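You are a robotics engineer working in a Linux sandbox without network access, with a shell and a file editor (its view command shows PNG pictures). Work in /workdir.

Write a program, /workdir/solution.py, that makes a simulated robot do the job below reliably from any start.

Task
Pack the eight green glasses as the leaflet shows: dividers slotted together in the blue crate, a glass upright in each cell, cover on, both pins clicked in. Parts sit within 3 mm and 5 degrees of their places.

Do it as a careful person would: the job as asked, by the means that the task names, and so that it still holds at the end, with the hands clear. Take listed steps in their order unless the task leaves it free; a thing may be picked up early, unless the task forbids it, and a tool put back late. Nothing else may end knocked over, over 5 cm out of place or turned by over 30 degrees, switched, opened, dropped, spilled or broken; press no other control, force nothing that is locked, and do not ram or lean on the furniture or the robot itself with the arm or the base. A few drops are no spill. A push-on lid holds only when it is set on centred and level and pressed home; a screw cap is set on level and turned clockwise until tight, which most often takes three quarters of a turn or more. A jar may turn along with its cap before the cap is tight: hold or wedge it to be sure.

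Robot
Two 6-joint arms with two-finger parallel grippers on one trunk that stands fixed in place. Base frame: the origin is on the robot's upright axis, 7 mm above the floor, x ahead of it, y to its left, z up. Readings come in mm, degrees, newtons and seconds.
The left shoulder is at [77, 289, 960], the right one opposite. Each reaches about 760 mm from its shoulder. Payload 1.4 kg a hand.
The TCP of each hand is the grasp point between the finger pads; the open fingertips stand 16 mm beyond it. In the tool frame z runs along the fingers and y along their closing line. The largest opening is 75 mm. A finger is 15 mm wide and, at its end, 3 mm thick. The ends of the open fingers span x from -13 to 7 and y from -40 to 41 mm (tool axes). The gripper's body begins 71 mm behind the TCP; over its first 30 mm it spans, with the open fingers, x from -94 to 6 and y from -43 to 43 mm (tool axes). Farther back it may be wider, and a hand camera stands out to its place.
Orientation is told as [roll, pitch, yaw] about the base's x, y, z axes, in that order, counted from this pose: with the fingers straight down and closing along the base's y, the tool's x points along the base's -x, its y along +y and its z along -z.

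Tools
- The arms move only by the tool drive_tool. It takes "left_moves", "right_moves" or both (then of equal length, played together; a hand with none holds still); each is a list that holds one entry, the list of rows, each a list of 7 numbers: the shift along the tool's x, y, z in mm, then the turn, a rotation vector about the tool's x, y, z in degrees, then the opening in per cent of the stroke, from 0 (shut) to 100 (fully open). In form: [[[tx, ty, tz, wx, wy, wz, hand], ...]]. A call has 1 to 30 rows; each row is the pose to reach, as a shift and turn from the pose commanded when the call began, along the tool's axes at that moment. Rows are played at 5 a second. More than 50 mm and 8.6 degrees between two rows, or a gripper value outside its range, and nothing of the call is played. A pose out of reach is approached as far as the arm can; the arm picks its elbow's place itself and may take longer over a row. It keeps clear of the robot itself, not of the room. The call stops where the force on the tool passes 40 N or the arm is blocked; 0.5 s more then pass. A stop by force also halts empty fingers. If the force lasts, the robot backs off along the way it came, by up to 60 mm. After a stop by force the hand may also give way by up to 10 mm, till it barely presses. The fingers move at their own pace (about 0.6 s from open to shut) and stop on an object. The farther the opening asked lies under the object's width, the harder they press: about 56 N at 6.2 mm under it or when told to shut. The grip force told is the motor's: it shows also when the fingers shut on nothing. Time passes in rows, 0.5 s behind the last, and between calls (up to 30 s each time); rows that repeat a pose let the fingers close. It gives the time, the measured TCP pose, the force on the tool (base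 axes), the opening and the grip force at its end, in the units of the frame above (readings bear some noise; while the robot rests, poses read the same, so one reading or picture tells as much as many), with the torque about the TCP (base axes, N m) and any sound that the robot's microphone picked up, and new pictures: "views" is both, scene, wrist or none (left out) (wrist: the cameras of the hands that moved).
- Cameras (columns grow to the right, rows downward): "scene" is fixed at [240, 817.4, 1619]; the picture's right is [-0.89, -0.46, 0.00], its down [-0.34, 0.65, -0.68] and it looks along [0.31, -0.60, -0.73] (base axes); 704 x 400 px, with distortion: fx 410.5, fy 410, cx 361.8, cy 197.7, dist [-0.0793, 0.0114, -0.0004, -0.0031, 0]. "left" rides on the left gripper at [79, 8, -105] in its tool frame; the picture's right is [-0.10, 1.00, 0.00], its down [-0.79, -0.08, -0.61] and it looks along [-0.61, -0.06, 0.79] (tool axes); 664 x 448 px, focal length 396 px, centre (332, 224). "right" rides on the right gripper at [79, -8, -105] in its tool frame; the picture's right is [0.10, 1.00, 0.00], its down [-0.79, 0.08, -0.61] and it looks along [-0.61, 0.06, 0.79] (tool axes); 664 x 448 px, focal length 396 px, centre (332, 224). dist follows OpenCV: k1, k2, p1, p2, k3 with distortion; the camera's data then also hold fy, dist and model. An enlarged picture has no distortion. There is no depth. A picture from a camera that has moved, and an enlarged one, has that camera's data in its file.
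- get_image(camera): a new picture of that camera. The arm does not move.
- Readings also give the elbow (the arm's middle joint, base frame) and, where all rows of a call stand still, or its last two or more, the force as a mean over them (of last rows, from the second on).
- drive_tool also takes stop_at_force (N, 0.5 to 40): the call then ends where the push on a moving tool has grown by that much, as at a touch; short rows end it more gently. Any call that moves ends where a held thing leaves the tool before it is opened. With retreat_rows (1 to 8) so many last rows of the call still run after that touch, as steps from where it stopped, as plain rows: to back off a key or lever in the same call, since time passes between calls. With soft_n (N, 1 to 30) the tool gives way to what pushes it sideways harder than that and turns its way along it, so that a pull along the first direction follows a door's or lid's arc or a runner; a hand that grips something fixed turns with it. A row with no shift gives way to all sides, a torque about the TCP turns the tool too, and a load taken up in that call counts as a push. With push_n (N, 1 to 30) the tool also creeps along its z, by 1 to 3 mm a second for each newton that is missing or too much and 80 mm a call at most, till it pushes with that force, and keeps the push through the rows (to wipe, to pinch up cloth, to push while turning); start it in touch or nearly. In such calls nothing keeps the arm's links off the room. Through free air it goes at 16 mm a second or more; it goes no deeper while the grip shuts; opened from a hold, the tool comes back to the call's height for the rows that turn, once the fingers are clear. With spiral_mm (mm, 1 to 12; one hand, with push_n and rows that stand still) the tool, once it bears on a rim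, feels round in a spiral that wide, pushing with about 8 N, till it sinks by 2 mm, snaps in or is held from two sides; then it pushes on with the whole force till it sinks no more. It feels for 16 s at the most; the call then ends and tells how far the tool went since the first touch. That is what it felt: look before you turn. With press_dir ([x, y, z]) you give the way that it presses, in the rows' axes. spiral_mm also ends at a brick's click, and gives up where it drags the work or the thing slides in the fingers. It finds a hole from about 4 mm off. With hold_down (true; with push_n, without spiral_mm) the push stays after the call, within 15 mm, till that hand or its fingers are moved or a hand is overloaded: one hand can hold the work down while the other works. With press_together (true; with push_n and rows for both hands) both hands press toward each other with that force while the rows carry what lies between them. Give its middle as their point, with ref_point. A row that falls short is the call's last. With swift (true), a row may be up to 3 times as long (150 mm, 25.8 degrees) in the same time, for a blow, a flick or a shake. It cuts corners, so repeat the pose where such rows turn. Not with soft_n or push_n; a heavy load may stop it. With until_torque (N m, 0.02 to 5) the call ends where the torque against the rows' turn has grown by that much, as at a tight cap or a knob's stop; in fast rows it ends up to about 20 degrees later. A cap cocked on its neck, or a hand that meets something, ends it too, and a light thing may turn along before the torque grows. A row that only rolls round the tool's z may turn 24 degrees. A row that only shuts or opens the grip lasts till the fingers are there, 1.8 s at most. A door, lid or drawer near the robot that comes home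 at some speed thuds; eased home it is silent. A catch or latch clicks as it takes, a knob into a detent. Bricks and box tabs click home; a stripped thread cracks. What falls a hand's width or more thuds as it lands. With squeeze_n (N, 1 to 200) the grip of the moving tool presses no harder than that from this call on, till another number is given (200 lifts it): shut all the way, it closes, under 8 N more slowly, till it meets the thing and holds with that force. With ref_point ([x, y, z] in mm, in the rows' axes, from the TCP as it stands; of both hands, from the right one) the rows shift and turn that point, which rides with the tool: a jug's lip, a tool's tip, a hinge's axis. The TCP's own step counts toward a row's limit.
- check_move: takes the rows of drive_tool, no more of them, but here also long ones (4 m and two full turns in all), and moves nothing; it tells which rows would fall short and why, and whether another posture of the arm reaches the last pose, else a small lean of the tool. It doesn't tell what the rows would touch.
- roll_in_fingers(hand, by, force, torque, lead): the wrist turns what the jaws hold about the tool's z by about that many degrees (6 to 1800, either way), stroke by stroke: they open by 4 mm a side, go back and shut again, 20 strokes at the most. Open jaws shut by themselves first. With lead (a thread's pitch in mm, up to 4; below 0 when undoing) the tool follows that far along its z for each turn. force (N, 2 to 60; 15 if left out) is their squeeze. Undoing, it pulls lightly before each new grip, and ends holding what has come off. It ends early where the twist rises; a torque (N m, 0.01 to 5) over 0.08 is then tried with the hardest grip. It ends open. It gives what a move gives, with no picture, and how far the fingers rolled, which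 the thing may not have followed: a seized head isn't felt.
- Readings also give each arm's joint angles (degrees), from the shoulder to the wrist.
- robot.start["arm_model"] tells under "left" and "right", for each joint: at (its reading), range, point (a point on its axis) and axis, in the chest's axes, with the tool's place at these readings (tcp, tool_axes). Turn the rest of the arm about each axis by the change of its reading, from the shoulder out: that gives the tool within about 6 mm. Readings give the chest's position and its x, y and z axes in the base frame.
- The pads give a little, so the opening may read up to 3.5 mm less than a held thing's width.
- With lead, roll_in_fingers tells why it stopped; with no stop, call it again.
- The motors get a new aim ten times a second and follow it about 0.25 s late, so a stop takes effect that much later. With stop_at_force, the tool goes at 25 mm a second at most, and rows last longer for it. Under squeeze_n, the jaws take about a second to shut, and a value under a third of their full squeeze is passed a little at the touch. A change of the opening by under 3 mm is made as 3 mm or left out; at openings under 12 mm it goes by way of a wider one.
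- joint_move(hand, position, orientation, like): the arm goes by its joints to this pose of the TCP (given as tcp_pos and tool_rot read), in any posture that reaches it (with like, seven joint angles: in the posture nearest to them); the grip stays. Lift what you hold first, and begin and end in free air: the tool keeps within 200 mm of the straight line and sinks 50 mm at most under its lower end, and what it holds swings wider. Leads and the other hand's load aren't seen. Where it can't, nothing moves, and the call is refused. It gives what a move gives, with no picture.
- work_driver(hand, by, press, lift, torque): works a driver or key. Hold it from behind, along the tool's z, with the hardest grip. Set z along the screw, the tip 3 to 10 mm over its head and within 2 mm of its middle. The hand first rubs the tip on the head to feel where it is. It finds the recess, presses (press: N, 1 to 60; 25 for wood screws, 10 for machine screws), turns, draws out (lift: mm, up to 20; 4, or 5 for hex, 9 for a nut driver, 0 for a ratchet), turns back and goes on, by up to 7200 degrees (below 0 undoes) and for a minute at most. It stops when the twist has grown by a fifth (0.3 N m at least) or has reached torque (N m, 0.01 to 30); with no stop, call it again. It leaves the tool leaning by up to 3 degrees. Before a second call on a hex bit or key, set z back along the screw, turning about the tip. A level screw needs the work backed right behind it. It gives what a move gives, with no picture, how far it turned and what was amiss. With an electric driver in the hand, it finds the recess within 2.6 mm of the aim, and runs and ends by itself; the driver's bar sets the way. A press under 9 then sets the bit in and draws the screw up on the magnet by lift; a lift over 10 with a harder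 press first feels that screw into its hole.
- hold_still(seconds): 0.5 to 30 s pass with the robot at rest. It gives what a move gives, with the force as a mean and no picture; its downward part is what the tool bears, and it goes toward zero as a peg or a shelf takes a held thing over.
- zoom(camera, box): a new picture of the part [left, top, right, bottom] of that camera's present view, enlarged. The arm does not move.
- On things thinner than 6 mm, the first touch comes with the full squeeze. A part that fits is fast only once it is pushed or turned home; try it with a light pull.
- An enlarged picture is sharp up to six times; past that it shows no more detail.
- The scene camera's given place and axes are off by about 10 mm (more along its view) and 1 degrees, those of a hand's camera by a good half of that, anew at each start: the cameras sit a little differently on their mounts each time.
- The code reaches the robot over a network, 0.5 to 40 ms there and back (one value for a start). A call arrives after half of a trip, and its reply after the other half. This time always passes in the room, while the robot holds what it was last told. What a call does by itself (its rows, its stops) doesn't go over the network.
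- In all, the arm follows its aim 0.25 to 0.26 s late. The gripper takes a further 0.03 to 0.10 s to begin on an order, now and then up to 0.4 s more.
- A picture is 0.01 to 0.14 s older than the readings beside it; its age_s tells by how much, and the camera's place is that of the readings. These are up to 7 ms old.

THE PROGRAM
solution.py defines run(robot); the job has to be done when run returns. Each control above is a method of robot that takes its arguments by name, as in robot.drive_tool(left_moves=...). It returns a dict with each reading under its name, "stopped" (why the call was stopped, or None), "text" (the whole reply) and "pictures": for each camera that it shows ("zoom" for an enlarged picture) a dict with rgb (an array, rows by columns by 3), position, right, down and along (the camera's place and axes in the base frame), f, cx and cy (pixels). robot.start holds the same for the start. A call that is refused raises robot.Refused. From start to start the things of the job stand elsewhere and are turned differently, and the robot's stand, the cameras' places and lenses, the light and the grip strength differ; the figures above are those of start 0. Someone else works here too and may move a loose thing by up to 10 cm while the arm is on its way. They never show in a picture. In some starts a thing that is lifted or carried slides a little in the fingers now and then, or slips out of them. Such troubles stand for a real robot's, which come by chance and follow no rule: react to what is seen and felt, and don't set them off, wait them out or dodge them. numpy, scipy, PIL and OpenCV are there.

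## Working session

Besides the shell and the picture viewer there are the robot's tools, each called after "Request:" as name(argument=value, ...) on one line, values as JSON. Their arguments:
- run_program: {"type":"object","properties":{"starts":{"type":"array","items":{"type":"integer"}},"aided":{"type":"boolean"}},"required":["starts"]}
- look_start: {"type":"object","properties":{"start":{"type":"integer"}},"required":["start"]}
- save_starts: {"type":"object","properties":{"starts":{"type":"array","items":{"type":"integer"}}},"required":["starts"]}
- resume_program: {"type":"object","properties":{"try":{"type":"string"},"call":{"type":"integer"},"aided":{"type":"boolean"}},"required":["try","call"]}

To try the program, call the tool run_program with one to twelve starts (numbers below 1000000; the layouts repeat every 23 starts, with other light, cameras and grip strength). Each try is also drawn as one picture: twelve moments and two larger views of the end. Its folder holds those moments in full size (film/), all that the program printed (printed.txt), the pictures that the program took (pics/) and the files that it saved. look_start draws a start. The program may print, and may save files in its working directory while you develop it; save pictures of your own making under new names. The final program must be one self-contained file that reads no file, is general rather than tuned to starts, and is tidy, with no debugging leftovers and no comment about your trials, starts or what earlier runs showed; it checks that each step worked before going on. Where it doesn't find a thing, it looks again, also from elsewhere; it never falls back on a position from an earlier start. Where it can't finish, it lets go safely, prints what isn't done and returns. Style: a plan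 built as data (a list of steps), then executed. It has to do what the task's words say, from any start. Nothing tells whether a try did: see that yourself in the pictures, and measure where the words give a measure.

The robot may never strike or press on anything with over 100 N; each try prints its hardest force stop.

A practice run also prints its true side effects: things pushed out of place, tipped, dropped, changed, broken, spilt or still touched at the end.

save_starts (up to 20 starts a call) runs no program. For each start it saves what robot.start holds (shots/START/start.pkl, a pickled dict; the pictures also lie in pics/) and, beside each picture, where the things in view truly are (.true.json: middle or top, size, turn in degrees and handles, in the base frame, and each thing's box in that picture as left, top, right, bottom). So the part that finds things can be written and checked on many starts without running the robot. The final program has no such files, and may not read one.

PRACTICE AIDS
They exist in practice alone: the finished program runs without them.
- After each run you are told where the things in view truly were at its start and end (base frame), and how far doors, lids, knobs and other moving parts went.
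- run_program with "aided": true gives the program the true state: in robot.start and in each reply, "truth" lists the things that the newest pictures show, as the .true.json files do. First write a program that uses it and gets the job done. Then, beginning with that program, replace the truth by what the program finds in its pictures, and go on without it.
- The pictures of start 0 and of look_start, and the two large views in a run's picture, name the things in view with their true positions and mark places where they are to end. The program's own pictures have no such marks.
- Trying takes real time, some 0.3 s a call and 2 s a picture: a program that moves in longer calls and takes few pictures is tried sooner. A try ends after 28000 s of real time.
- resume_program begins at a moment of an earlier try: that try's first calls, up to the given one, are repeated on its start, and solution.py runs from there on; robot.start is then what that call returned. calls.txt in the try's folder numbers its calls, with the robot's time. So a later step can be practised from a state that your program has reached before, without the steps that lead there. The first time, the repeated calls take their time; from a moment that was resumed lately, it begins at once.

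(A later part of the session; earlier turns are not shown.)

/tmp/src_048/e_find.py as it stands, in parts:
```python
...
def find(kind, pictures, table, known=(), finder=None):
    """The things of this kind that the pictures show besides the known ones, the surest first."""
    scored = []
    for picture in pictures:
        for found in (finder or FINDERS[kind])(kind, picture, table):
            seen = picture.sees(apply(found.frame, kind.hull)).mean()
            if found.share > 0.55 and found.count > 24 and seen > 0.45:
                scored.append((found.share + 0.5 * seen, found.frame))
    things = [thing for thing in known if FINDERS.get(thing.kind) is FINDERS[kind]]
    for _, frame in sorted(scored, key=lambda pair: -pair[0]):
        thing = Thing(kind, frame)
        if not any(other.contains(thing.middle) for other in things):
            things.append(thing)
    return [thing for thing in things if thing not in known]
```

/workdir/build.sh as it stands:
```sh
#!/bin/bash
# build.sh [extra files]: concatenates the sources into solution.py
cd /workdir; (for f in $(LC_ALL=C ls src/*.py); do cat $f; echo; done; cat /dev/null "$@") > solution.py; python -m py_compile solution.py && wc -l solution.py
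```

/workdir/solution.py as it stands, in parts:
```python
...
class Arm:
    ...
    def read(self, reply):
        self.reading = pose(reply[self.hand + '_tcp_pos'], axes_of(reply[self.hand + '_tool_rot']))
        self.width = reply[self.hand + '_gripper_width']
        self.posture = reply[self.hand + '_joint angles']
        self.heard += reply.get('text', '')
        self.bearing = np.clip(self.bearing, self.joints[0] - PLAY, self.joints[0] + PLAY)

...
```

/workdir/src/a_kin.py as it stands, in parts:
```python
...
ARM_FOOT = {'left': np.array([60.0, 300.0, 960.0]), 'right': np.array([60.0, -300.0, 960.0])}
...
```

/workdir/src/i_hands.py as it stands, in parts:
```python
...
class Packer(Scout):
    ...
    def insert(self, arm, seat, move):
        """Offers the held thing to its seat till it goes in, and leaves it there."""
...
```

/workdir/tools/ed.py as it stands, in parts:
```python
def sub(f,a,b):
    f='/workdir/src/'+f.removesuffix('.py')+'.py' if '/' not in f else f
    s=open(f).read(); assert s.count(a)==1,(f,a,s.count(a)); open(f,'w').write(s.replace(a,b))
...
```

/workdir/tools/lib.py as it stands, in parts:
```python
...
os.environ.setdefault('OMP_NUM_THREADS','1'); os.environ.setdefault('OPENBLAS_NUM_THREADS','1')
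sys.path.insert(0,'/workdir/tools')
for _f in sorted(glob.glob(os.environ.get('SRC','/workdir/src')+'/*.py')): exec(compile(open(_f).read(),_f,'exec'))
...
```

```bash
cd /workdir && grep -n "ARM_FOOT" src/a_kin.py | head -5 && cat > /tmp/e.py <<'EOF'
import sys; sys.path.insert(0,'/workdir/tools')
from ed import *
sub('src/e_find.py', '''    """The things of this kind that the pictures show besides the known ones, the surest first."""''',
 '''    """The things of this kind that the pictures show within reach besides the known ones, the surest first."""''')
sub('src/e_find.py', '''            if found.share > 0.55 and found.count > 24 and seen > 0.45:''',
 '''            away = min(np.linalg.norm(found.frame[:2, 3] - foot[:2]) for foot in ARM_FOOT.values())
            if found.share > 0.55 and found.count > 24 and seen > 0.45 and away < 780:''')
EOF
python3 /tmp/e.py; cat exp/e_crook.py; cat exp/dev.py; cat src/d_arm.py
```

```text
75:ARM_FOOT = {'left': np.array([60.0, 300.0, 960.0]), 'right': np.array([60.0, -300.0, 960.0])}
91:    shoulder = ARM_FOOT[hand] + SHOULDER * out
100:    return (tool, np.array([ARM_FOOT[hand], shoulder, elbow, wrist, palm, palm]),
111:    palm = place - TOOL_SIDE * x - TOOL_LENGTH * z - ARM_FOOT[hand]

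del PLAN[4:7]
_close=Packer.close_on
def crooked(self,arm,thing,move):
    if thing.kind in(LONG,SHORT) and not hasattr(thing,'crooked'):
        rng=np.random.default_rng(int(abs(arm.tool[0,3]*1000))); a=rng.uniform(4,8)*rng.choice([-1,1]); old=arm.tool; thing.crooked=a
        arm.slide(raised(old,rng.uniform(0,3))@shift(z=8)@spin(y=a)@shift(z=-8)); thing.frame=old@nudge(difference(old,arm.tool)*[1,0,1,0,1,0])@inverse(old)@thing.frame; say('NOTE %.0f'%a)
    return _close(self,arm,thing,move)
def crooked2(self,arm,thing,move):
    f=thing.frame; crooked(self,arm,thing,move); thing.frame=facing(f,thing.frame) if thing.kind in(LONG,SHORT) else thing.frame
Packer.close_on=crooked2


# ======== development harness (not part of the final program)
import pickle, time, sys, traceback
np.set_printoptions(precision=1,suppress=True,linewidth=220)
DEV=dict(pics=[],calls=[],truth=None,t=0.,n=0,marks=[])
def say(*a): print('[%d %.0fs p%d]'%(DEV['n'],DEV['t'],len(DEV['pics'])-1),*a,flush=True)
DROP=dict(rows=None)
def maybe_drop(robot,name,kw):
    if DROP['rows'] is None or name!='drive_tool' or not JOB.busy.held: return
    a=JOB.busy; key=a.hand+'_moves'; rows=[list(r) for r in kw[key][0]]; k=DROP['rows']
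    if k>=len(rows): DROP['rows']-=len(rows); return
    DROP['rows']=None; rows=(rows+rows[-1:]*3)[:k+3]
    for r in rows[k:]: r[6]=min(100,(a.width+9)/.75)
    robot.drive_tool(**{key:[rows]}); DEV['n']+=1; r=robot.drive_tool(**{key:[[[0]*7]*3]}); say('NOTE practice drop'); return {**r,'stopped':'the held thing left the tool'}
class Rec:
    def __init__(s,robot): s.r=robot; s.start=robot.start; s.Refused=robot.Refused; DEV['truth']=robot.start.get('truth')
    def __getattr__(s,name):
        def f(**kw):
            DEV['n']+=1
            try: r=maybe_drop(s.r,name,kw) or getattr(s.r,name)(**kw)
            except s.Refused as e: say('REFUSED',name,e); raise
            DEV['t']=r.get('time_s',DEV['t'])
            if r.get('pictures'): DEV['truth']=r.get('truth')
            DEV['calls'].append((name,kw,{k:v for k,v in r.items() if k not in('pictures','truth')}))
            extra=[l for l in r.get('text','').split('\n') if l and not l.startswith(('time_s','left_','right_','chest')) and 'joints allow' not in l and (r.get('stopped') or 'stops so far' not in l)]
            if name in('drive_tool','joint_move','hold_still') and (extra or r.get('stopped')): say('TEXT',name,r.get('stopped'),' | '.join(extra)[:300])
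            return r
        return f
_picture=Arm.picture
def _pic(self,box=None):
    p=_picture(self); p.k=len(DEV['pics'])
    DEV['pics'].append(dict(cam=self.hand if box is None else 'zoom',hand=self.hand,eye=p.eye.copy(),gains=p.gains,f=p.focal,c=p.centre,clear=cv2.imencode('.png',p.clear)[1],truth=DEV['truth'],
        tool=self.tool,hold=self.hold.copy(),held=self.held and self.held.kind.name,width=self.width,n=DEV['n'],t=DEV['t']))
    return p
Arm.picture=_pic
_cal=Arm.calibrate
def _calib(self,S):
    C,m=_cal(self,S)
    if len(S)>=10 or m.max()>9: say('cal',self.hand,C[:3,3],'%.1f'%heading(C),m,self.errors if len(S)>=10 else '')
    return C,m
Arm.calibrate=_calib
def true_things(name): return [t for t in DEV['truth'] or [] if name in t['name']]
NAMES={LONG:'long div',SHORT:'short div',COVER:'cover',GLASS:'dessert',PIN:'pin',CRATE:'blue glass',HOLDER:'holder'}
def true_in_crate(kind,near):
    c=true_things('blue glass'); T=true_things(NAMES[kind])
    if not c or not T: return None
    C=facing(pose((*c[0]['centre'][:2],c[0]['foot_top_z'][0]),turn((0,0,c[0]['yaw']))),JOB.bench.crate.frame)
    return min((np.r_[apply(inverse(C),(*t['centre'][:2],t['foot_top_z'][0]))-near,t['tilt']] for t in T),key=lambda d:np.linalg.norm(d[:3]))
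_refit=refit
def refit(picture,shape,guess,*a):
    f=_refit(picture,shape,guess,*a); who=sys._getframe(1).f_code.co_name
    if who.startswith(('<','find')): return f
    say('  fit',who,'%.2f'%f.share,f.count,difference(guess,f.frame))
    e=shape(apply(inverse(f.frame),picture.eye[:3,3])); DEV.setdefault('fits',[]).append((getattr(picture,'k',None),who,Edges(*(np.float32(c) if c.ndim>1 else c for c in e))._asdict(),f.frame,guess)); return f
def traced(cls,name,before=None,after=None):
    old=getattr(cls,name)
    def new(self,*a,**k):
        if before: say(name.upper(),*before(self,*a,**k))
        r=old(self,*a,**k)
        w=after and after(self,r,*a,**k)
        if w: say(name,'->',*w)
        return r
    setattr(cls,name,new)
def snapshot():
    B=JOB.bench; K=lambda t:B.things.index(t) if t in B.things else None
    DEV.setdefault('states',{})[DEV['n']]=pickle.dumps(dict(things=[(t.kind.name,{k:v for k,v in vars(t).items() if k not in('kind','shape')}) for t in B.things],bench={k:([tuple(b) for b in v] if k=='clutter' else v) for k,v in vars(B).items() if k not in('things','bare','fallen')},
        arms={h:({k:v for k,v in vars(a).items() if k not in('robot','held')},K(a.held)) for h,a in JOB.arms.items()},busy=JOB.busy and JOB.busy.hand)); DEV['bare']=np.float32(B.bare); return 'call %d cpu %.0f'%(DEV['n'],time.process_time())
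def restore(J,D,n):
    S=pickle.loads(D['states'][n]); B=J.bench; vars(B).update(S['bench']); B.clutter=[Block(*b) for b in B.clutter]; B.bare=D['bare']; B.things=[]
    if 'back' not in S['bench']: b=B.clutter.pop(0); B.back=b.frame@shift(-b.half[0],0,-b.half[2])
    for name,v in S['things']: t=Thing([k for k in NAMES if k.name==name][0],v['frame']); vars(t).update(v); B.things.append(t)
    for h,(v,k) in S['arms'].items(): vars(J.arms[h]).update(v); J.arms[h].held=None if k is None else B.things[k]
    J.busy=S['busy'] and J.arms[S['busy']]
_init=Packer.__init__
def _newinit(self,robot):
    global JOB
    JOB=self
    if 'RESUME' in globals():
        def apart(r):
            T=[d for d in pickle.load(open('/workdir/runs/%s/dev.pkl'%r[0],'rb'))['pics'] if d['n']<=r[1]][-1]['truth']
            return np.mean([min(np.linalg.norm(np.subtract(a['centre'],b['centre'])) for b in T) for a in robot.start['truth']])
        run_,n=min(RESUME,key=apart); print('resumed',run_,n); robot.start={**pickle.load(open('/workdir/shots/0/start.pkl','rb'))}; _init(self,robot); restore(self,pickle.load(open('/workdir/runs/%s/dev.pkl'%run_,'rb')),n); DEV['n']=n; del PLAN[:2]
    else: _init(self,robot)
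Packer.__init__=_newinit
traced(Packer,'carry',lambda s,k:(k.name,len(s.bench.vacant(k)),snapshot()))
traced(Chooser,'route',lambda s,t,g:(snapshot(),))
traced(Chooser,'crate_move',lambda s:(snapshot(),[(k.name[:5],len(s.bench.of(k))) for k in FINDERS]),lambda s,r:(r and (int(r[0].arm),difference(s.bench.crate.frame,facing(r[1],s.bench.crate.frame))),))
traced(Packer,'take',lambda s,a,t,m:(a.hand,t.kind.name,t.middle,'tilt %.0f lean %.0f cost %.1f grip'%(tilt(t.frame),180-tilt(t.frame@t.kind.holds[m.twin,m.grip]),m.cost),m.grip),lambda s,r,a,t,m:('width',a.width,'lag',a.lag))
traced(Packer,'insert',None,lambda s,r,a,seat,m:('TRUE',[true_in_crate(k,seat[:3,3]) for k,ss in SEATS.items() if any(np.allclose(x[:3,3],seat[:3,3]) for x in ss)]))
traced(Packer,'offer',None,lambda s,r,a,seat,o:(r,o,'%.1f'%s.height(a,seat)))
traced(Packer,'click_in',lambda s,p:(snapshot(),),lambda s,r,p:(s.busy.hand,'lean %.0f'%(180-tilt(s.busy.tool)),p.clicked,true_in_crate(PIN,p.seat[:3,3])))
traced(Arm,'press',None,lambda s,r,f,o=None:(f,s.tool[:3,3],DEV['calls'][-1][2].get(s.hand+'_ft_force')) if f>4 else None)
traced(Scout,'locate_crate',lambda s,a:(a.hand,),lambda s,r,a:(s.bench.crate.frame[:3,3],heading(s.bench.crate.frame)))
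def held_error(s,r,a,p):
    F=inverse(s.bench.crate.frame)@a.tool@a.hold; c=true_things('blue glass'); T=true_things(NAMES[a.held.kind]); m=apply(F,a.held.kind.middle)
    if not c or not T: return ('width',a.width)
    C=facing(pose((*c[0]['centre'][:2],c[0]['foot_top_z'][0]),turn((0,0,c[0]['yaw']))),s.bench.crate.frame)
    t=min(T,key=lambda t:np.linalg.norm(apply(inverse(C),t['centre'])-m))
    return 'width',a.width,'true-est',apply(inverse(C),t['centre'])-m,'yaw %.1f tilt %s/%.1f'%(wrap(t['yaw']-c[0]['yaw']-heading(F),90),t['tilt'],tilt(F))
traced(Packer,'see_held',None,held_error)
traced(Packer,'rock',lambda s,a,seat,o:('%.1f'%s.height(a,seat),'%.3f'%(inverse(s.bench.crate.frame)@a.tool@a.hold)[2,0]),lambda s,r,a,seat,o:(r,'%.1f'%s.height(a,seat)))
traced(Packer,'regrip',lambda s,a,m:())
traced(Packer,'set_down',lambda s,a,f:(f[:3,3],))
import builtins
def print(*a,**k):
    builtins.print(*a,**k)
    if a and isinstance(a[0],Exception) and not isinstance(a[0],Trouble): builtins.print('UNEXPECTED',traceback.format_exc())
_run=globals().get('run')
def run(robot):
    old=sys.stdout; sys.stdout=open('out.txt','w'); t=time.process_time()
    try: (globals().get('experiment') or _run)(Rec(robot))
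    except Exception: traceback.print_exc(file=sys.stdout); print(traceback.format_exc().split("\n")[-2],file=old)
    finally:
        say('cpu %.0f'%(time.process_time()-t)); pickle.dump(DEV,open('dev.pkl','wb')); sys.stdout.close(); sys.stdout=old

# ---------------------------------------------------------------- one arm

class Trouble(Exception):
    """A step did not go as planned."""


STIFFNESS = np.radians([80.0, 80.0, 80.0, 10.0, 10.0, 10.0])  # N m per degree
FRICTION = np.array([0.24, 0.33, 0.22, 0.16, 0.18, 0.18])  # degrees by which each joint trails its command
PLAY = 0.14  # degrees to either side by which the first joint's motor turns before the arm follows
# What makes the hand lie elsewhere than it is read: the foot's shift and tilt, the joints' offsets,
# the sag of three joints under their load, the first joint's play and the fingers' seat.
USUAL_ERRORS = np.r_[np.zeros(11), 0.03, 0.05, 0.25, -1.0, np.zeros(6)]
ERROR_SPREAD = np.r_[[5.0] * 3, [0.6] * 2, [1.0] * 3, [3.0] * 3, 0.02, 0.03, 0.15, 0.25, [1.0] * 3, [0.4] * 3]
Sighting = namedtuple('Sighting', 'joints lag crate weight')


def weight_torques(hand, joints):
    """The arm's own weight on shoulder, elbow and wrist, in N m."""
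    _, at, axes = chain(hand, joints)
    places = np.array([(at[1] + at[2]) / 2, (at[2] + at[3]) / 2, 0.25 * at[3] + 0.75 * at[4] - 55 * axes[4],
                       at[4] + 55 * axes[5]])
    weights = np.array([1.47, 0.98, 0.47, 1.1]) * 0.00981
    out = np.array([axes[1, 1], -axes[1, 0], 0.0])
    return np.array([weights[k:] @ (places[k:] - at[k + 1]) @ out for k in range(3)])


def true_pose(hand, joints, lag, errors):
    true = joints + errors[5:11] + np.clip(lag, -0.35, 0.35) * np.r_[errors[14], [-0.08] * 5]
    true[1:4] += errors[11:14] * weight_torques(hand, joints)
    foot = pose(ARM_FOOT[hand] + errors[:3], turn((errors[3], errors[4], 0))) @ pose(-ARM_FOOT[hand])
    return foot @ forward(hand, true) @ nudge(errors[15:])


def camera_pose(data):
    left, _, right = np.linalg.svd(np.array([data['right'], data['down'], data['along']]).T)
    return pose(data['position'], left @ right)


def eased(length):
    """Shares of a way that is `length` full rows long, with a gentle start and end."""
    steps = np.r_[0.4, np.ones(max(0, math.ceil(length - 1.1))), 0.5, 0.2] if length > 0.6 else np.ones(1)
    return np.cumsum(steps) / steps.sum()


class Arm:
    """Moves one hand to true poses in the room and takes its pictures."""

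    def __init__(self, robot, hand):
        self.robot, self.hand = robot, hand
        self.errors, self.room = USUAL_ERRORS.copy(), np.eye(4)
        self.heard, self.bearing = '', 0.0
        self.read(robot.start)
        self.aim, self.opening = self.reading, self.width
        self.told_mount = inverse(self.reading) @ camera_pose(robot.start['pictures'][hand])
        self.mount = self.told_mount
        self.greys = []
        self.held = None
        self.grasp = self.hold = np.eye(4)  # the held thing's pose in the hand: as last seen well, and as last seen

    def read(self, reply):
        self.reading = pose(reply[self.hand + '_tcp_pos'], axes_of(reply[self.hand + '_tool_rot']))
        self.width = reply[self.hand + '_gripper_width']
        self.posture = reply[self.hand + '_joint angles']
        self.heard += reply.get('text', '')
        self.bearing = np.clip(self.bearing, self.joints[0] - PLAY, self.joints[0] + PLAY)

    @property
    def joints(self):
        return backward(self.hand, self.reading)[0]

    @property
    def lag(self):
        """How far the first joint trails its motor, and the other motors their commands."""
        joints = self.joints
        return np.r_[joints[0] - self.bearing, backward(self.hand, self.aim)[0][1:] - joints[1:]]

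    @property
    def tool(self):
        return self.room @ true_pose(self.hand, self.joints, self.lag, self.errors)

    @property
    def holding(self):
        return self.held is not None and self.width > 0.4 * self.held.kind.widths.min()

    def tool_at(self, joints):
        return self.room @ true_pose(self.hand, joints, np.zeros(6), self.errors)

    def reach(self, tools):
        """Roughly the joints for many true poses, and the room left to the arm's limits."""
        foot = self.room @ pose(ARM_FOOT[self.hand] + self.errors[:3], turn((*self.errors[3:5], 0)))
        offsets = self.errors[5:11] + np.r_[0, self.errors[11:14] * [10, 5, 0.5], 0, 0]
        return backward(self.hand, pose(ARM_FOOT[self.hand]) @ inverse(foot) @ tools, offsets)

    def joints_for(self, goal):
        joints = self.reach(goal)[0]
        for _ in range(3):
            joints = joints + self.reach(goal)[0] - self.reach(self.tool_at(joints))[0]
        return joints

    def relax(self):
        """Commands the pose at which the hand is; after that the commanded pose is known exactly."""
        self.aim = self.reading
        with contextlib.suppress(self.robot.Refused):
            self.read(self.robot.joint_move(hand=self.hand, position=self.aim[:3, 3].tolist(),
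                                            orientation=rpy_of(self.aim).tolist(), like=list(self.posture)))

    def play(self, aims, **options):
        """Commands these poses, one to a row."""
        path = [self.aim]
        for aim in aims:
            start, step = path[-1], difference(path[-1], aim)
            parts = max(1, math.ceil(max(np.linalg.norm(step[:3]) / 48, np.linalg.norm(step[3:]) / 8.3)))
            path += [start @ nudge(step * (k + 1) / parts) for k in range(parts)]
        opening = float(np.clip(100 * self.opening / STROKE, 0, 100))
        for first in range(1, len(path), 30):
            rows = [difference(self.aim, aim).tolist() + [opening] for aim in path[first:first + 30]]
            reply = self.robot.drive_tool(**{self.hand + '_moves': [rows]}, **options)
            self.read(reply)
            self.aim = path[first:first + 30][-1]
            if reply['stopped'] or 'out of reach' in reply['text']:
                self.relax()
            if reply['stopped']:
                raise Trouble(f'the {self.hand} arm was stopped: {reply["stopped"]}')

    def give(self, joints, force, point=(0, 0, 0)):
        """How far the commands must lead the joints for this point of the tool to exert that force."""
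        tool, at, axes = chain(self.hand, joints)
        return np.cross(axes, apply(tool, point) - at) @ force / 1000 / STIFFNESS

    def follow(self, way, **options):
        if self.held:
            middle = apply(self.hold, self.held.kind.middle)
            way = [joints + self.give(joints, UP * self.held.kind.weight, middle) for joints in way]
        self.play([forward(self.hand, joints) for joints in way], **options)

    def slide(self, goal, pace=12.0):
        """Goes straight to a true pose, `pace` mm a row, leading each joint by its friction."""
        start = self.tool
        step = difference(start, goal)
        length = max(np.linalg.norm(step[:3]) / pace, np.linalg.norm(step[3:]) / 5)
        way = np.array([self.joints_for(start @ nudge(step * share)) for share in (0, *eased(length))])
        self.follow(way[1:] + np.clip((way[1:] - way[0]) / 0.1, -1, 1) * FRICTION)

    def misses(self, goal):
        """How far the hand, or each point of what it holds, is from where it would be at this pose."""
        points = apply(self.hold, self.held.kind.hull) if self.held else [(0, 0, 10)]
        return apply(goal, points) - apply(self.tool, points)

    def near(self, goal, within):
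        misses = self.misses(goal)
        return np.hypot(*misses.T[:2]).max() < within and abs(misses[:, 2].mean()) < 1.5 * within

    def settle(self, goal, within=0.8, pace=12.0):
        """Goes to a true pose in free air until it is that near to it."""
        extra = np.zeros(3)
        for attempt in range(7):
            if self.near(goal, within + 0.08 * attempt):
                break
            extra += 0.4 * np.clip(self.misses(goal).mean(0), -3, 3) * (attempt > 0)
            self.slide(pose(extra) @ goal, pace)

    def home_in(self, see_goal, within):
        """Looks and corrects until a picture shows the hand at the goal that `see_goal` finds in it."""
        for attempt in range(4):
            goal = see_goal(self.picture())
            if self.near(goal, within * (1.2 + 0.3 * attempt)):
                break
            self.settle(goal, within)
            if not self.near(goal, within + 2):  # something is in the way
                break

    def press(self, force, over=None):
        """Presses straight down with about this force, where the hand is or else right over that pose."""
        joints = self.joints if over is None else self.joints_for(shift(z=(self.tool - over)[2, 3]) @ over)
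        lead = self.give(joints, -UP * force, (0, 0, 10))
        start, end = backward(self.hand, self.aim)[0], joints + lead + np.clip(lead, -FRICTION, FRICTION)
        self.follow([start + (end - start) * share for share in (*eased(abs(end - start).max() / 1.2), 1)])

    def grip(self, width, **options):
        rows = 2 + int(abs(width - self.width) / 20)
        self.opening = width
        self.play([self.aim] * rows, **options)

    def picture(self):
        data = self.robot.get_image(camera=self.hand)['pictures'][self.hand]
        self.reading = camera_pose(data) @ inverse(self.told_mount)
        grey = np.median(np.asarray(data['rgb'])[-10:, 260:400].reshape(-1, 3), 0) + 1.0  # the gripper's body
        self.greys.append(grey / grey.mean())
        picture = Picture(data, self.tool @ self.mount, 1 / np.median(self.greys, 0))
        picture.hide([apply(self.tool, hull) for hull in gripper_hulls(self.width)])
        return picture

    def find_fingers(self):
        """Learns from the open fingers' outline how the camera sits on the hand."""
        picture = self.picture()
        picture.eye, picture.clear[:] = self.told_mount, 1
        edges = finger_edges(self.width)
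        for offset in sorted(lattice(*box(15, 15, -10, 10), 5), key=np.linalg.norm):
            guess = pose(self.told_mount[:3, :3] @ (offset * [1, 1, 2]))
            found = fit([picture], lambda eye: edges, guess, (8, 8, 8, 0.3, 0.3, 0.3), (16, 10, 6, 3, 2))
            if found.share > 0.82:
                self.mount = inverse(found.frame) @ self.told_mount
                return True
        return False

    def sighting(self, seen, spread):
        """A record of the crate's pose in the camera's frame, from where the arm is now."""
        spread = spread * 0.5 + np.diag([0.3, 0.3, 0.3, 0.06, 0.06, 0.06]) ** 2
        return Sighting(self.joints, self.lag, self.mount @ seen, np.linalg.cholesky(np.linalg.inv(spread)).T)

    def calibrate(self, sightings):
        """Finds the arm's errors with which all sightings show one level crate; gives it and their misses."""
        def seen(errors):
            return [true_pose(self.hand, s.joints, s.lag, errors) @ s.crate for s in sightings]

        first = levelled(seen(self.errors)[-1])

        def crate(x):
            return first @ nudge([*x[-4:-1], 0, 0, x[-1]])

        def misses(x):
            return [difference(facing(crate(x), frame), frame) for frame in seen(USUAL_ERRORS + x[:-4] * ERROR_SPREAD)]

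        def cost(x):
            return np.concatenate([s.weight @ miss for s, miss in zip(sightings, misses(x))] + [x[:-4]])

        def lengths(costs):
            return np.linalg.norm(costs[:6 * len(sightings)].reshape(-1, 6), axis=1)

        x = np.r_[(self.errors - USUAL_ERRORS) / ERROR_SPREAD, np.zeros(4)]
        for robust in (False, False, True, True):
            now = cost(x)
            slopes = np.array([(cost(x + step) - now) / 0.01 for step in 0.01 * np.eye(len(x))]).T
            trust = np.ones(len(now))
            if robust:
                trust[:6 * len(sightings)] = np.repeat(1 / np.hypot(1, lengths(now) / 5), 6)
            x -= np.linalg.lstsq(slopes * trust[:, None], now * trust, rcond=None)[0]
        self.errors = USUAL_ERRORS + x[:-4] * ERROR_SPREAD
        return crate(x), lengths(cost(x))
```

```bash
cd /workdir && ./build.sh exp/dev.py exp/e_crook.py && python3 -c "import ast;ast.parse(open('solution.py').read())" && cat tools/s.py | head -60
```

```text
2472 solution.py
"""s.py NNN : short summary of a batch"""
import sys,glob,re
for d in sorted(glob.glob(f'/workdir/runs/{sys.argv[1]}*'),key=lambda d:int(re.findall(r'start(\d+)',d)[0])):
    out=['']; L=open(d+'/out.txt').read().split('\n'); pos=''; seen={}
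    def note(t):
        t=re.sub(r'None |, approached as far as the arm can: row.*?: ',' ',t).strip(); key=re.sub(r'[\d.]+','',t)[:40]; seen[key]=seen.get(key,0)+1
        if seen[key]<=2 or 'NOTE' in t: out.append(f'<{pos} {t[:80]}>')
    for l in L:
        m=re.match(r'\[(\d+) (\d+)s p(-?\d+)\] (.*)',l)
        if not m:
            if l and not l.startswith((' ','Traceback','<run_path>.Trouble')): note(l)
            elif l.startswith('<run'): out.append('FAIL:'+l[19:70])
            continue
        pos=f'c{m[1]}p{m[3]}'; t=m[4]
        if t.startswith('TAKE'): w=t.split(); out.append(w[1][0].upper()+w[2][:2]+re.findall(r'lean (\d+)',t)[0])
        elif t.startswith('offer'): out[-1]+='.'
        elif t.startswith('press') and not t.startswith(('press -> 5','press -> 6')): out[-1]+='!'
        elif t.startswith('CLICK_IN'): out.append('push')
        elif t.startswith('LOCATE'): out[-1]+='@'
        elif t.startswith('rock ->'): out[-1]+='~'+t[8]
        elif t.startswith('REGRIP'): out[-1]+='G'
        elif t.startswith('SET_DOWN'): out[-1]+='>'
        elif t.startswith('CRATE_MOVE'):
            c=''.join(re.findall(r"', (\d)",t))
            if c[:5]!='13182': out.append(c)
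        elif t.startswith('TEXT'):
            if 'snap' in t: out[-1]+='*'
            else: note(t[16:])
        elif t.startswith(('REFUSED','NOTE')): note(t)
        elif t.startswith('cpu'): out.append(f'[{m[2]}s p{m[3]} {t}]')
    print(d.split('_')[-1][5:]+':',' '.join(out),{k:n for k,n in seen.items() if n>2} or '')
```

Request:
run_program(starts=[100,104,106,107,109,111], aided=true)

```text
start 100: the program ran to its end; ended at 447 s after 296 calls; force stops 0; side effects: none; picture: runs/051_start100/film.png
truly, at the start (base frame, mm): blue glass crate middle [398.0, 163.0, 772.0], turned 7.0 degrees; long divider middle [318.0, 538.0, 777.0], turned 11.0 degrees; short divider middle [383.0, 594.0, 777.0], turned 11.0 degrees; short divider middle [236.0, 565.0, 777.0], turned 11.0 degrees; short divider middle [302.0, 621.0, 777.0], turned 11.0 degrees; green dessert glass middle [554.0, -34.0, 790.0], turned -75.0 degrees; green dessert glass middle [574.0, -111.0, 790.0], turned -75.0 degrees; green dessert glass middle [563.0, -222.0, 790.0], turned 131.0 degrees; green dessert glass middle [476.0, -54.0, 790.0], turned -75.0 degrees; green dessert glass middle [497.0, -131.0, 790.0], turned -75.0 degrees; green dessert glass middle [427.0, -146.0, 790.0], turned -39.0 degrees; green dessert glass middle [399.0, -74.0, 790.0], turned -75.0 degrees; green dessert glass middle [333.0, -150.0, 787.0], turned -106.0 degrees; clear crate cover middle [337.0, 444.0, 789.0], turned 11.0 degrees; red locking pin middle [496.0, -237.0, 766.0], turned -58.0 degrees; red locking pin middle [323.0, -80.0, 764.0], turned -140.0 degrees
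truly, at the end (base frame, mm): blue glass crate middle [374.0, 161.0, 772.0], turned -90.0 degrees; long divider middle [374.0, 161.0, 773.0], turned -90.0 degrees; short divider middle [373.0, 97.0, 773.0], turned 0.0 degrees; short divider middle [374.0, 225.0, 773.0], turned 0.0 degrees; short divider middle [374.0, 162.0, 773.0], turned 0.0 degrees; green dessert glass middle [554.0, -34.0, 790.0], turned -75.0 degrees; green dessert glass middle [574.0, -111.0, 790.0], turned -75.0 degrees; green dessert glass middle [563.0, -222.0, 790.0], turned 131.0 degrees; green dessert glass middle [476.0, -54.0, 790.0], turned -75.0 degrees; green dessert glass middle [497.0, -131.0, 790.0], turned -75.0 degrees; green dessert glass middle [427.0, -146.0, 790.0], turned -39.0 degrees; green dessert glass middle [399.0, -74.0, 790.0], turned -75.0 degrees; green dessert glass middle [333.0, -150.0, 787.0], turned -106.0 degrees; clear crate cover middle [337.0, 444.0, 789.0], turned 11.0 degrees; red locking pin middle [496.0, -237.0, 766.0], turned -58.0 degrees; red locking pin middle [323.0, -80.0, 764.0], turned -140.0 degrees

start 104: the program ran to its end; ended at 350 s after 230 calls; force stops 0; side effects: none; picture: runs/051_start104/film.png
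truly, at the start (base frame, mm): blue glass crate middle [491.0, 45.0, 768.0], turned -96.0 degrees; long divider middle [516.0, 406.0, 773.0], turned -5.0 degrees; short divider middle [595.0, 441.0, 773.0], turned -5.0 degrees; short divider middle [445.0, 455.0, 773.0], turned -5.0 degrees; short divider middle [524.0, 490.0, 773.0], turned -5.0 degrees; green dessert glass middle [529.0, -191.0, 786.0], turned -40.0 degrees; green dessert glass middle [501.0, -287.0, 786.0], turned -97.0 degrees; green dessert glass middle [512.0, -366.0, 786.0], turned 43.0 degrees; green dessert glass middle [431.0, -197.0, 786.0], turned -97.0 degrees; green dessert glass middle [422.0, -277.0, 786.0], turned -97.0 degrees; green dessert glass middle [412.0, -356.0, 786.0], turned -97.0 degrees; green dessert glass middle [322.0, -149.0, 786.0], turned 35.0 degrees; green dessert glass middle [323.0, -286.0, 786.0], turned -62.0 degrees; clear crate cover middle [507.0, 311.0, 785.0], turned -5.0 degrees; red locking pin middle [352.0, -349.0, 775.0], turned -97.0 degrees; red locking pin middle [264.0, -354.0, 762.0], turned -115.0 degrees
truly, at the end (base frame, mm): blue glass crate middle [492.0, 45.0, 768.0], turned -96.0 degrees; long divider middle [491.0, 45.0, 769.0], turned -96.0 degrees; short divider middle [485.0, -19.0, 769.0], turned -6.0 degrees; short divider middle [498.0, 109.0, 769.0], turned -6.0 degrees; short divider middle [491.0, 45.0, 769.0], turned -6.0 degrees; green dessert glass middle [529.0, -191.0, 786.0], turned -40.0 degrees; green dessert glass middle [501.0, -287.0, 786.0], turned -97.0 degrees; green dessert glass middle [512.0, -366.0, 786.0], turned 43.0 degrees; green dessert glass middle [431.0, -197.0, 786.0], turned -97.0 degrees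; green dessert glass middle [422.0, -277.0, 786.0], turned -97.0 degrees; green dessert glass middle [412.0, -356.0, 786.0], turned -97.0 degrees; green dessert glass middle [322.0, -149.0, 786.0], turned 35.0 degrees; clear crate cover middle [507.0, 311.0, 785.0], turned -5.0 degrees; glass board middle [407.0, -275.0, 757.0], turned -97.0 degrees

start 106: the program ran to its end; ended at 365 s after 261 calls; force stops 0; side effects: none; picture: runs/051_start106/film.png
truly, at the start (base frame, mm): blue glass crate middle [424.0, 175.0, 762.0], turned 117.0 degrees; long divider middle [403.0, 535.0, 767.0], turned 12.0 degrees; short divider middle [467.0, 592.0, 767.0], turned 12.0 degrees; short divider middle [321.0, 561.0, 767.0], turned 12.0 degrees; short divider middle [385.0, 617.0, 767.0], turned 12.0 degrees; green dessert glass middle [614.0, -34.0, 780.0], turned -77.0 degrees; green dessert glass middle [632.0, -112.0, 780.0], turned -77.0 degrees; green dessert glass middle [650.0, -190.0, 780.0], turned -77.0 degrees; green dessert glass middle [536.0, -52.0, 780.0], turned -77.0 degrees; green dessert glass middle [554.0, -130.0, 780.0], turned -77.0 degrees; green dessert glass middle [572.0, -208.0, 780.0], turned -77.0 degrees; green dessert glass middle [458.0, -71.0, 780.0], turned -77.0 degrees; green dessert glass middle [386.0, -127.0, 778.0], turned -156.0 degrees; clear crate cover middle [423.0, 441.0, 780.0], turned 12.0 degrees; red locking pin middle [526.0, -246.0, 757.0], turned -71.0 degrees; red locking pin middle [481.0, -139.0, 757.0], turned 156.0 degrees
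truly, at the end (base frame, mm): blue glass crate middle [425.0, 174.0, 762.0], turned 117.0 degrees; long divider middle [425.0, 175.0, 763.0], turned -63.0 degrees; short divider middle [454.0, 118.0, 763.0], turned 28.0 degrees; short divider middle [396.0, 231.0, 763.0], turned 27.0 degrees; short divider middle [425.0, 174.0, 763.0], turned 27.0 degrees; green dessert glass middle [614.0, -34.0, 780.0], turned -77.0 degrees; green dessert glass middle [632.0, -112.0, 780.0], turned -77.0 degrees; green dessert glass middle [650.0, -190.0, 780.0], turned -77.0 degrees; green dessert glass middle [536.0, -52.0, 780.0], turned -77.0 degrees; green dessert glass middle [554.0, -130.0, 780.0], turned -77.0 degrees; green dessert glass middle [572.0, -208.0, 780.0], turned -77.0 degrees; green dessert glass middle [458.0, -71.0, 780.0], turned -77.0 degrees; clear crate cover middle [423.0, 441.0, 780.0], turned 12.0 degrees; red locking pin middle [526.0, -246.0, 757.0], turned -71.0 degrees; divider board middle [409.0, 506.0, 749.0], turned -78.0 degrees

start 107: the program ran to its end; ended at 595 s after 398 calls; force stops 0; side effects: none; picture: runs/051_start107/film.png
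truly, at the start (base frame, mm): blue glass crate middle [538.0, -241.0, 755.0], turned 144.0 degrees; long divider middle [614.0, 148.0, 760.0], turned -13.0 degrees; short divider middle [696.0, 172.0, 760.0], turned -13.0 degrees; short divider middle [550.0, 206.0, 760.0], turned -13.0 degrees; short divider middle [633.0, 230.0, 760.0], turned -13.0 degrees; green dessert glass middle [586.0, -461.0, 773.0], turned -103.0 degrees; green dessert glass middle [568.0, -539.0, 773.0], turned -103.0 degrees; green dessert glass middle [409.0, -368.0, 770.0], turned -98.0 degrees; green dessert glass middle [515.0, -431.0, 773.0], turned -157.0 degrees; green dessert glass middle [490.0, -520.0, 773.0], turned -103.0 degrees; green dessert glass middle [472.0, -598.0, 773.0], turned -103.0 degrees; green dessert glass middle [316.0, -545.0, 770.0], turned -78.0 degrees; green dessert glass middle [412.0, -502.0, 773.0], turned -103.0 degrees; clear crate cover middle [592.0, 54.0, 772.0], turned -13.0 degrees; red locking pin middle [560.0, -598.0, 749.0], turned -12.0 degrees; red locking pin middle [310.0, -481.0, 741.0], turned 16.0 degrees
truly, at the end (base frame, mm): blue glass crate middle [442.0, -163.0, 755.0], turned -102.0 degrees; long divider middle [442.0, -162.0, 756.0], turned -102.0 degrees; short divider middle [442.0, -163.0, 756.0], turned -12.0 degrees; short divider middle [428.0, -225.0, 756.0], turned -12.0 degrees; short divider middle [455.0, -100.0, 756.0], turned -12.0 degrees; green dessert glass middle [586.0, -461.0, 773.0], turned -103.0 degrees; green dessert glass middle [568.0, -539.0, 773.0], turned -103.0 degrees; green dessert glass middle [409.0, -368.0, 770.0], turned -98.0 degrees; green dessert glass middle [515.0, -431.0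, 773.0], turned -157.0 degrees; green dessert glass middle [490.0, -520.0, 773.0], turned -103.0 degrees; green dessert glass middle [472.0, -598.0, 773.0], turned -103.0 degrees; green dessert glass middle [316.0, -545.0, 770.0], turned -78.0 degrees; green dessert glass middle [412.0, -502.0, 773.0], turned -103.0 degrees; clear crate cover middle [592.0, 54.0, 772.0], turned -13.0 degrees; red locking pin middle [560.0, -598.0, 749.0], turned -12.0 degrees; red locking pin middle [310.0, -481.0, 741.0], turned 16.0 degrees

start 109: the program ran to its end; ended at 388 s after 251 calls; force stops 0; side effects: none; picture: runs/051_start109/film.png
truly, at the start (base frame, mm): blue glass crate middle [482.0, -47.0, 771.0], turned 129.0 degrees; long divider middle [494.0, 349.0, 776.0], turned 0.0 degrees; short divider middle [569.0, 390.0, 776.0], turned 0.0 degrees; short divider middle [419.0, 391.0, 776.0], turned 0.0 degrees; short divider middle [494.0, 433.0, 776.0], turned 0.0 degrees; green dessert glass middle [620.0, -284.0, 789.0], turned -72.0 degrees; green dessert glass middle [626.0, -352.0, 789.0], turned -83.0 degrees; green dessert glass middle [652.0, -429.0, 789.0], turned -116.0 degrees; green dessert glass middle [537.0, -282.0, 789.0], turned -83.0 degrees; green dessert glass middle [546.0, -362.0, 789.0], turned -83.0 degrees; green dessert glass middle [556.0, -441.0, 789.0], turned -83.0 degrees; green dessert glass middle [419.0, -301.0, 789.0], turned 89.0 degrees; green dessert glass middle [467.0, -371.0, 789.0], turned -83.0 degrees; clear crate cover middle [493.0, 253.0, 788.0], turned 0.0 degrees; red locking pin middle [501.0, -424.0, 765.0], turned 135.0 degrees; red locking pin middle [402.0, -416.0, 765.0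], turned 169.0 degrees
truly, at the end (base frame, mm): blue glass crate middle [441.0, -25.0, 771.0], turned 96.0 degrees; long divider middle [441.0, -25.0, 772.0], turned -84.0 degrees; short divider middle [447.0, -88.0, 772.0], turned 6.0 degrees; short divider middle [434.0, 39.0, 772.0], turned 6.0 degrees; short divider middle [441.0, -25.0, 772.0], turned 6.0 degrees; green dessert glass middle [620.0, -284.0, 789.0], turned -72.0 degrees; green dessert glass middle [626.0, -352.0, 789.0], turned -83.0 degrees; green dessert glass middle [652.0, -429.0, 789.0], turned -116.0 degrees; green dessert glass middle [537.0, -282.0, 789.0], turned -83.0 degrees; green dessert glass middle [546.0, -362.0, 789.0], turned -83.0 degrees; green dessert glass middle [556.0, -441.0, 789.0], turned -83.0 degrees; green dessert glass middle [419.0, -301.0, 789.0], turned 89.0 degrees; green dessert glass middle [467.0, -371.0, 789.0], turned -83.0 degrees; clear crate cover middle [493.0, 253.0, 788.0], turned 0.0 degrees; red locking pin middle [501.0, -424.0, 765.0], turned 135.0 degrees; red locking pin middle [402.0, -416.0, 765.0], turned 169.0 degrees

start 111: the program ran to its end; ended at 411 s after 284 calls; force stops 0; side effects: none; picture: runs/051_start111/film.png
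truly, at the start (base frame, mm): blue glass crate middle [427.0, 33.0, 763.0], turned -177.0 degrees; long divider middle [444.0, 381.0, 768.0], turned 6.0 degrees; short divider middle [514.0, 431.0, 768.0], turned 6.0 degrees; short divider middle [365.0, 415.0, 768.0], turned 6.0 degrees; short divider middle [435.0, 465.0, 768.0], turned 6.0 degrees; green dessert glass middle [575.0, -231.0, 781.0], turned -167.0 degrees; green dessert glass middle [557.0, -156.0, 773.0], turned 12.0 degrees; green dessert glass middle [575.0, -399.0, 781.0], turned 107.0 degrees; green dessert glass middle [478.0, -223.0, 781.0], turned 128.0 degrees; green dessert glass middle [478.0, -316.0, 781.0], turned -87.0 degrees; green dessert glass middle [482.0, -396.0, 781.0], turned -87.0 degrees; green dessert glass middle [332.0, -185.0, 777.0], turned 61.0 degrees; green dessert glass middle [360.0, -312.0, 781.0], turned -81.0 degrees; clear crate cover middle [454.0, 286.0, 780.0], turned 6.0 degrees; red locking pin middle [331.0, -258.0, 758.0], turned -132.0 degrees; red locking pin middle [264.0, -402.0, 750.0], turned -164.0 degrees
truly, at the end (base frame, mm): blue glass crate middle [418.0, 25.0, 763.0], turned 95.0 degrees; long divider middle [418.0, 25.0, 764.0], turned -85.0 degrees; short divider middle [423.0, -38.0, 764.0], turned 5.0 degrees; short divider middle [413.0, 89.0, 764.0], turned 5.0 degrees; short divider middle [418.0, 26.0, 764.0], turned 5.0 degrees; green dessert glass middle [575.0, -231.0, 781.0], turned -167.0 degrees; green dessert glass middle [557.0, -156.0, 773.0], turned 12.0 degrees; green dessert glass middle [575.0, -399.0, 781.0], turned 107.0 degrees; green dessert glass middle [478.0, -223.0, 781.0], turned 128.0 degrees;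 green dessert glass middle [478.0, -316.0, 781.0], turned -87.0 degrees; green dessert glass middle [482.0, -396.0, 781.0], turned -87.0 degrees; green dessert glass middle [332.0, -185.0, 777.0], turned 61.0 degrees; green dessert glass middle [360.0, -312.0, 781.0], turned -81.0 degrees; clear crate cover middle [454.0, 286.0, 780.0], turned 6.0 degrees; red locking pin middle [331.0, -258.0, 758.0], turned -132.0 degrees; red locking pin middle [264.0, -402.0, 750.0], turned -164.0 degrees
```

```bash
cd /workdir && python3 tools/s.py 051; python3 tools/fin.py 051; ./build.sh exp/dev.py
```

```text
100: @ Lcr0>@ Llo5 <c120p47 NOTE -8>~F.~F.G.@ Lsh5 <c206p67 NOTE 5>~T. Lsh5 <c238p75 NOTE -6>~T. Lsh5 <c269p83 NOTE 7>~T.@ [447s p89 cpu 40] 
104:  Llo5 <c97p41 NOTE 5>~T.@ Lsh5 <c132p50 NOTE 7>~T. Lsh10 <c165p58 NOTE -7>~T. Lsh15 <c198p66 NOTE -7>~T.@ [350s p73 cpu 21] 
106:  Llo5 <c94p39 NOTE 6>~F..@ Lsh5 <c150p54 NOTE 4>~T. Lsh5 <c187p63 NOTE 5>~T. Lsh10 <c219p71 NOTE 6>~F.~T.@ [365s p81 cpu 18] {'NOTE ': 4}
107: @ Rcr10>@ Llo35 <c118p45 NOTE 7>.@@ Rcr0>@ Lsh35 <c176p60 NOTE 8>~F.~F.G~F..@ Rcr0>@ Lsh21 <c277p83 NOTE -5>. Lsh35 <c306p90 NOTE 6>~F.~F.G.@ [595s p109 cpu 37] {'NOTE ': 3}
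109: @ Rcr0>@ Llo5 <c123p48 NOTE -5>.@ Lsh5 <c156p57 NOTE -7>~T. Lsh5 <c185p64 NOTE -8>~T. Lsh20 <c224p72 NOTE -5>~T.@ [388s p77 cpu 28] {'NOTE -': 4}
111: @ Lcr0>@ Llo5 <c115p43 NOTE 5>~F.~F.G.@ Lsh5 <c191p63 NOTE -5>. Lsh5 <c224p71 NOTE 7>~T. Lsh10 <c256p79 NOTE -5>.@ [411s p86 cpu 28] 
051_start100 lo 0.0/0/0 | sh 1.0/0/0 | gl(0!)  | co(0!)  | pi(0!) 
051_start104 lo 1.0/0/0 | sh 1.0/0/0 | gl(0!)  | co(0!)  | pi(0!) 
051_start106 lo 1.0/0/0 | sh 1.0/0/0 | gl(0!)  | co(0!)  | pi(0!) 
051_start107 lo 1.0/0/0 | sh 0.9/0/0 | gl(0!)  | co(0!)  | pi(0!) 
051_start109 lo 0.0/0/0 | sh 0.9/0/0 | gl(0!)  | co(0!)  | pi(0!) 
051_start111 lo 0.0/0/0 | sh 1.0/0/0 | gl(0!)  | co(0!)  | pi(0!) 
2461 solution.py
```

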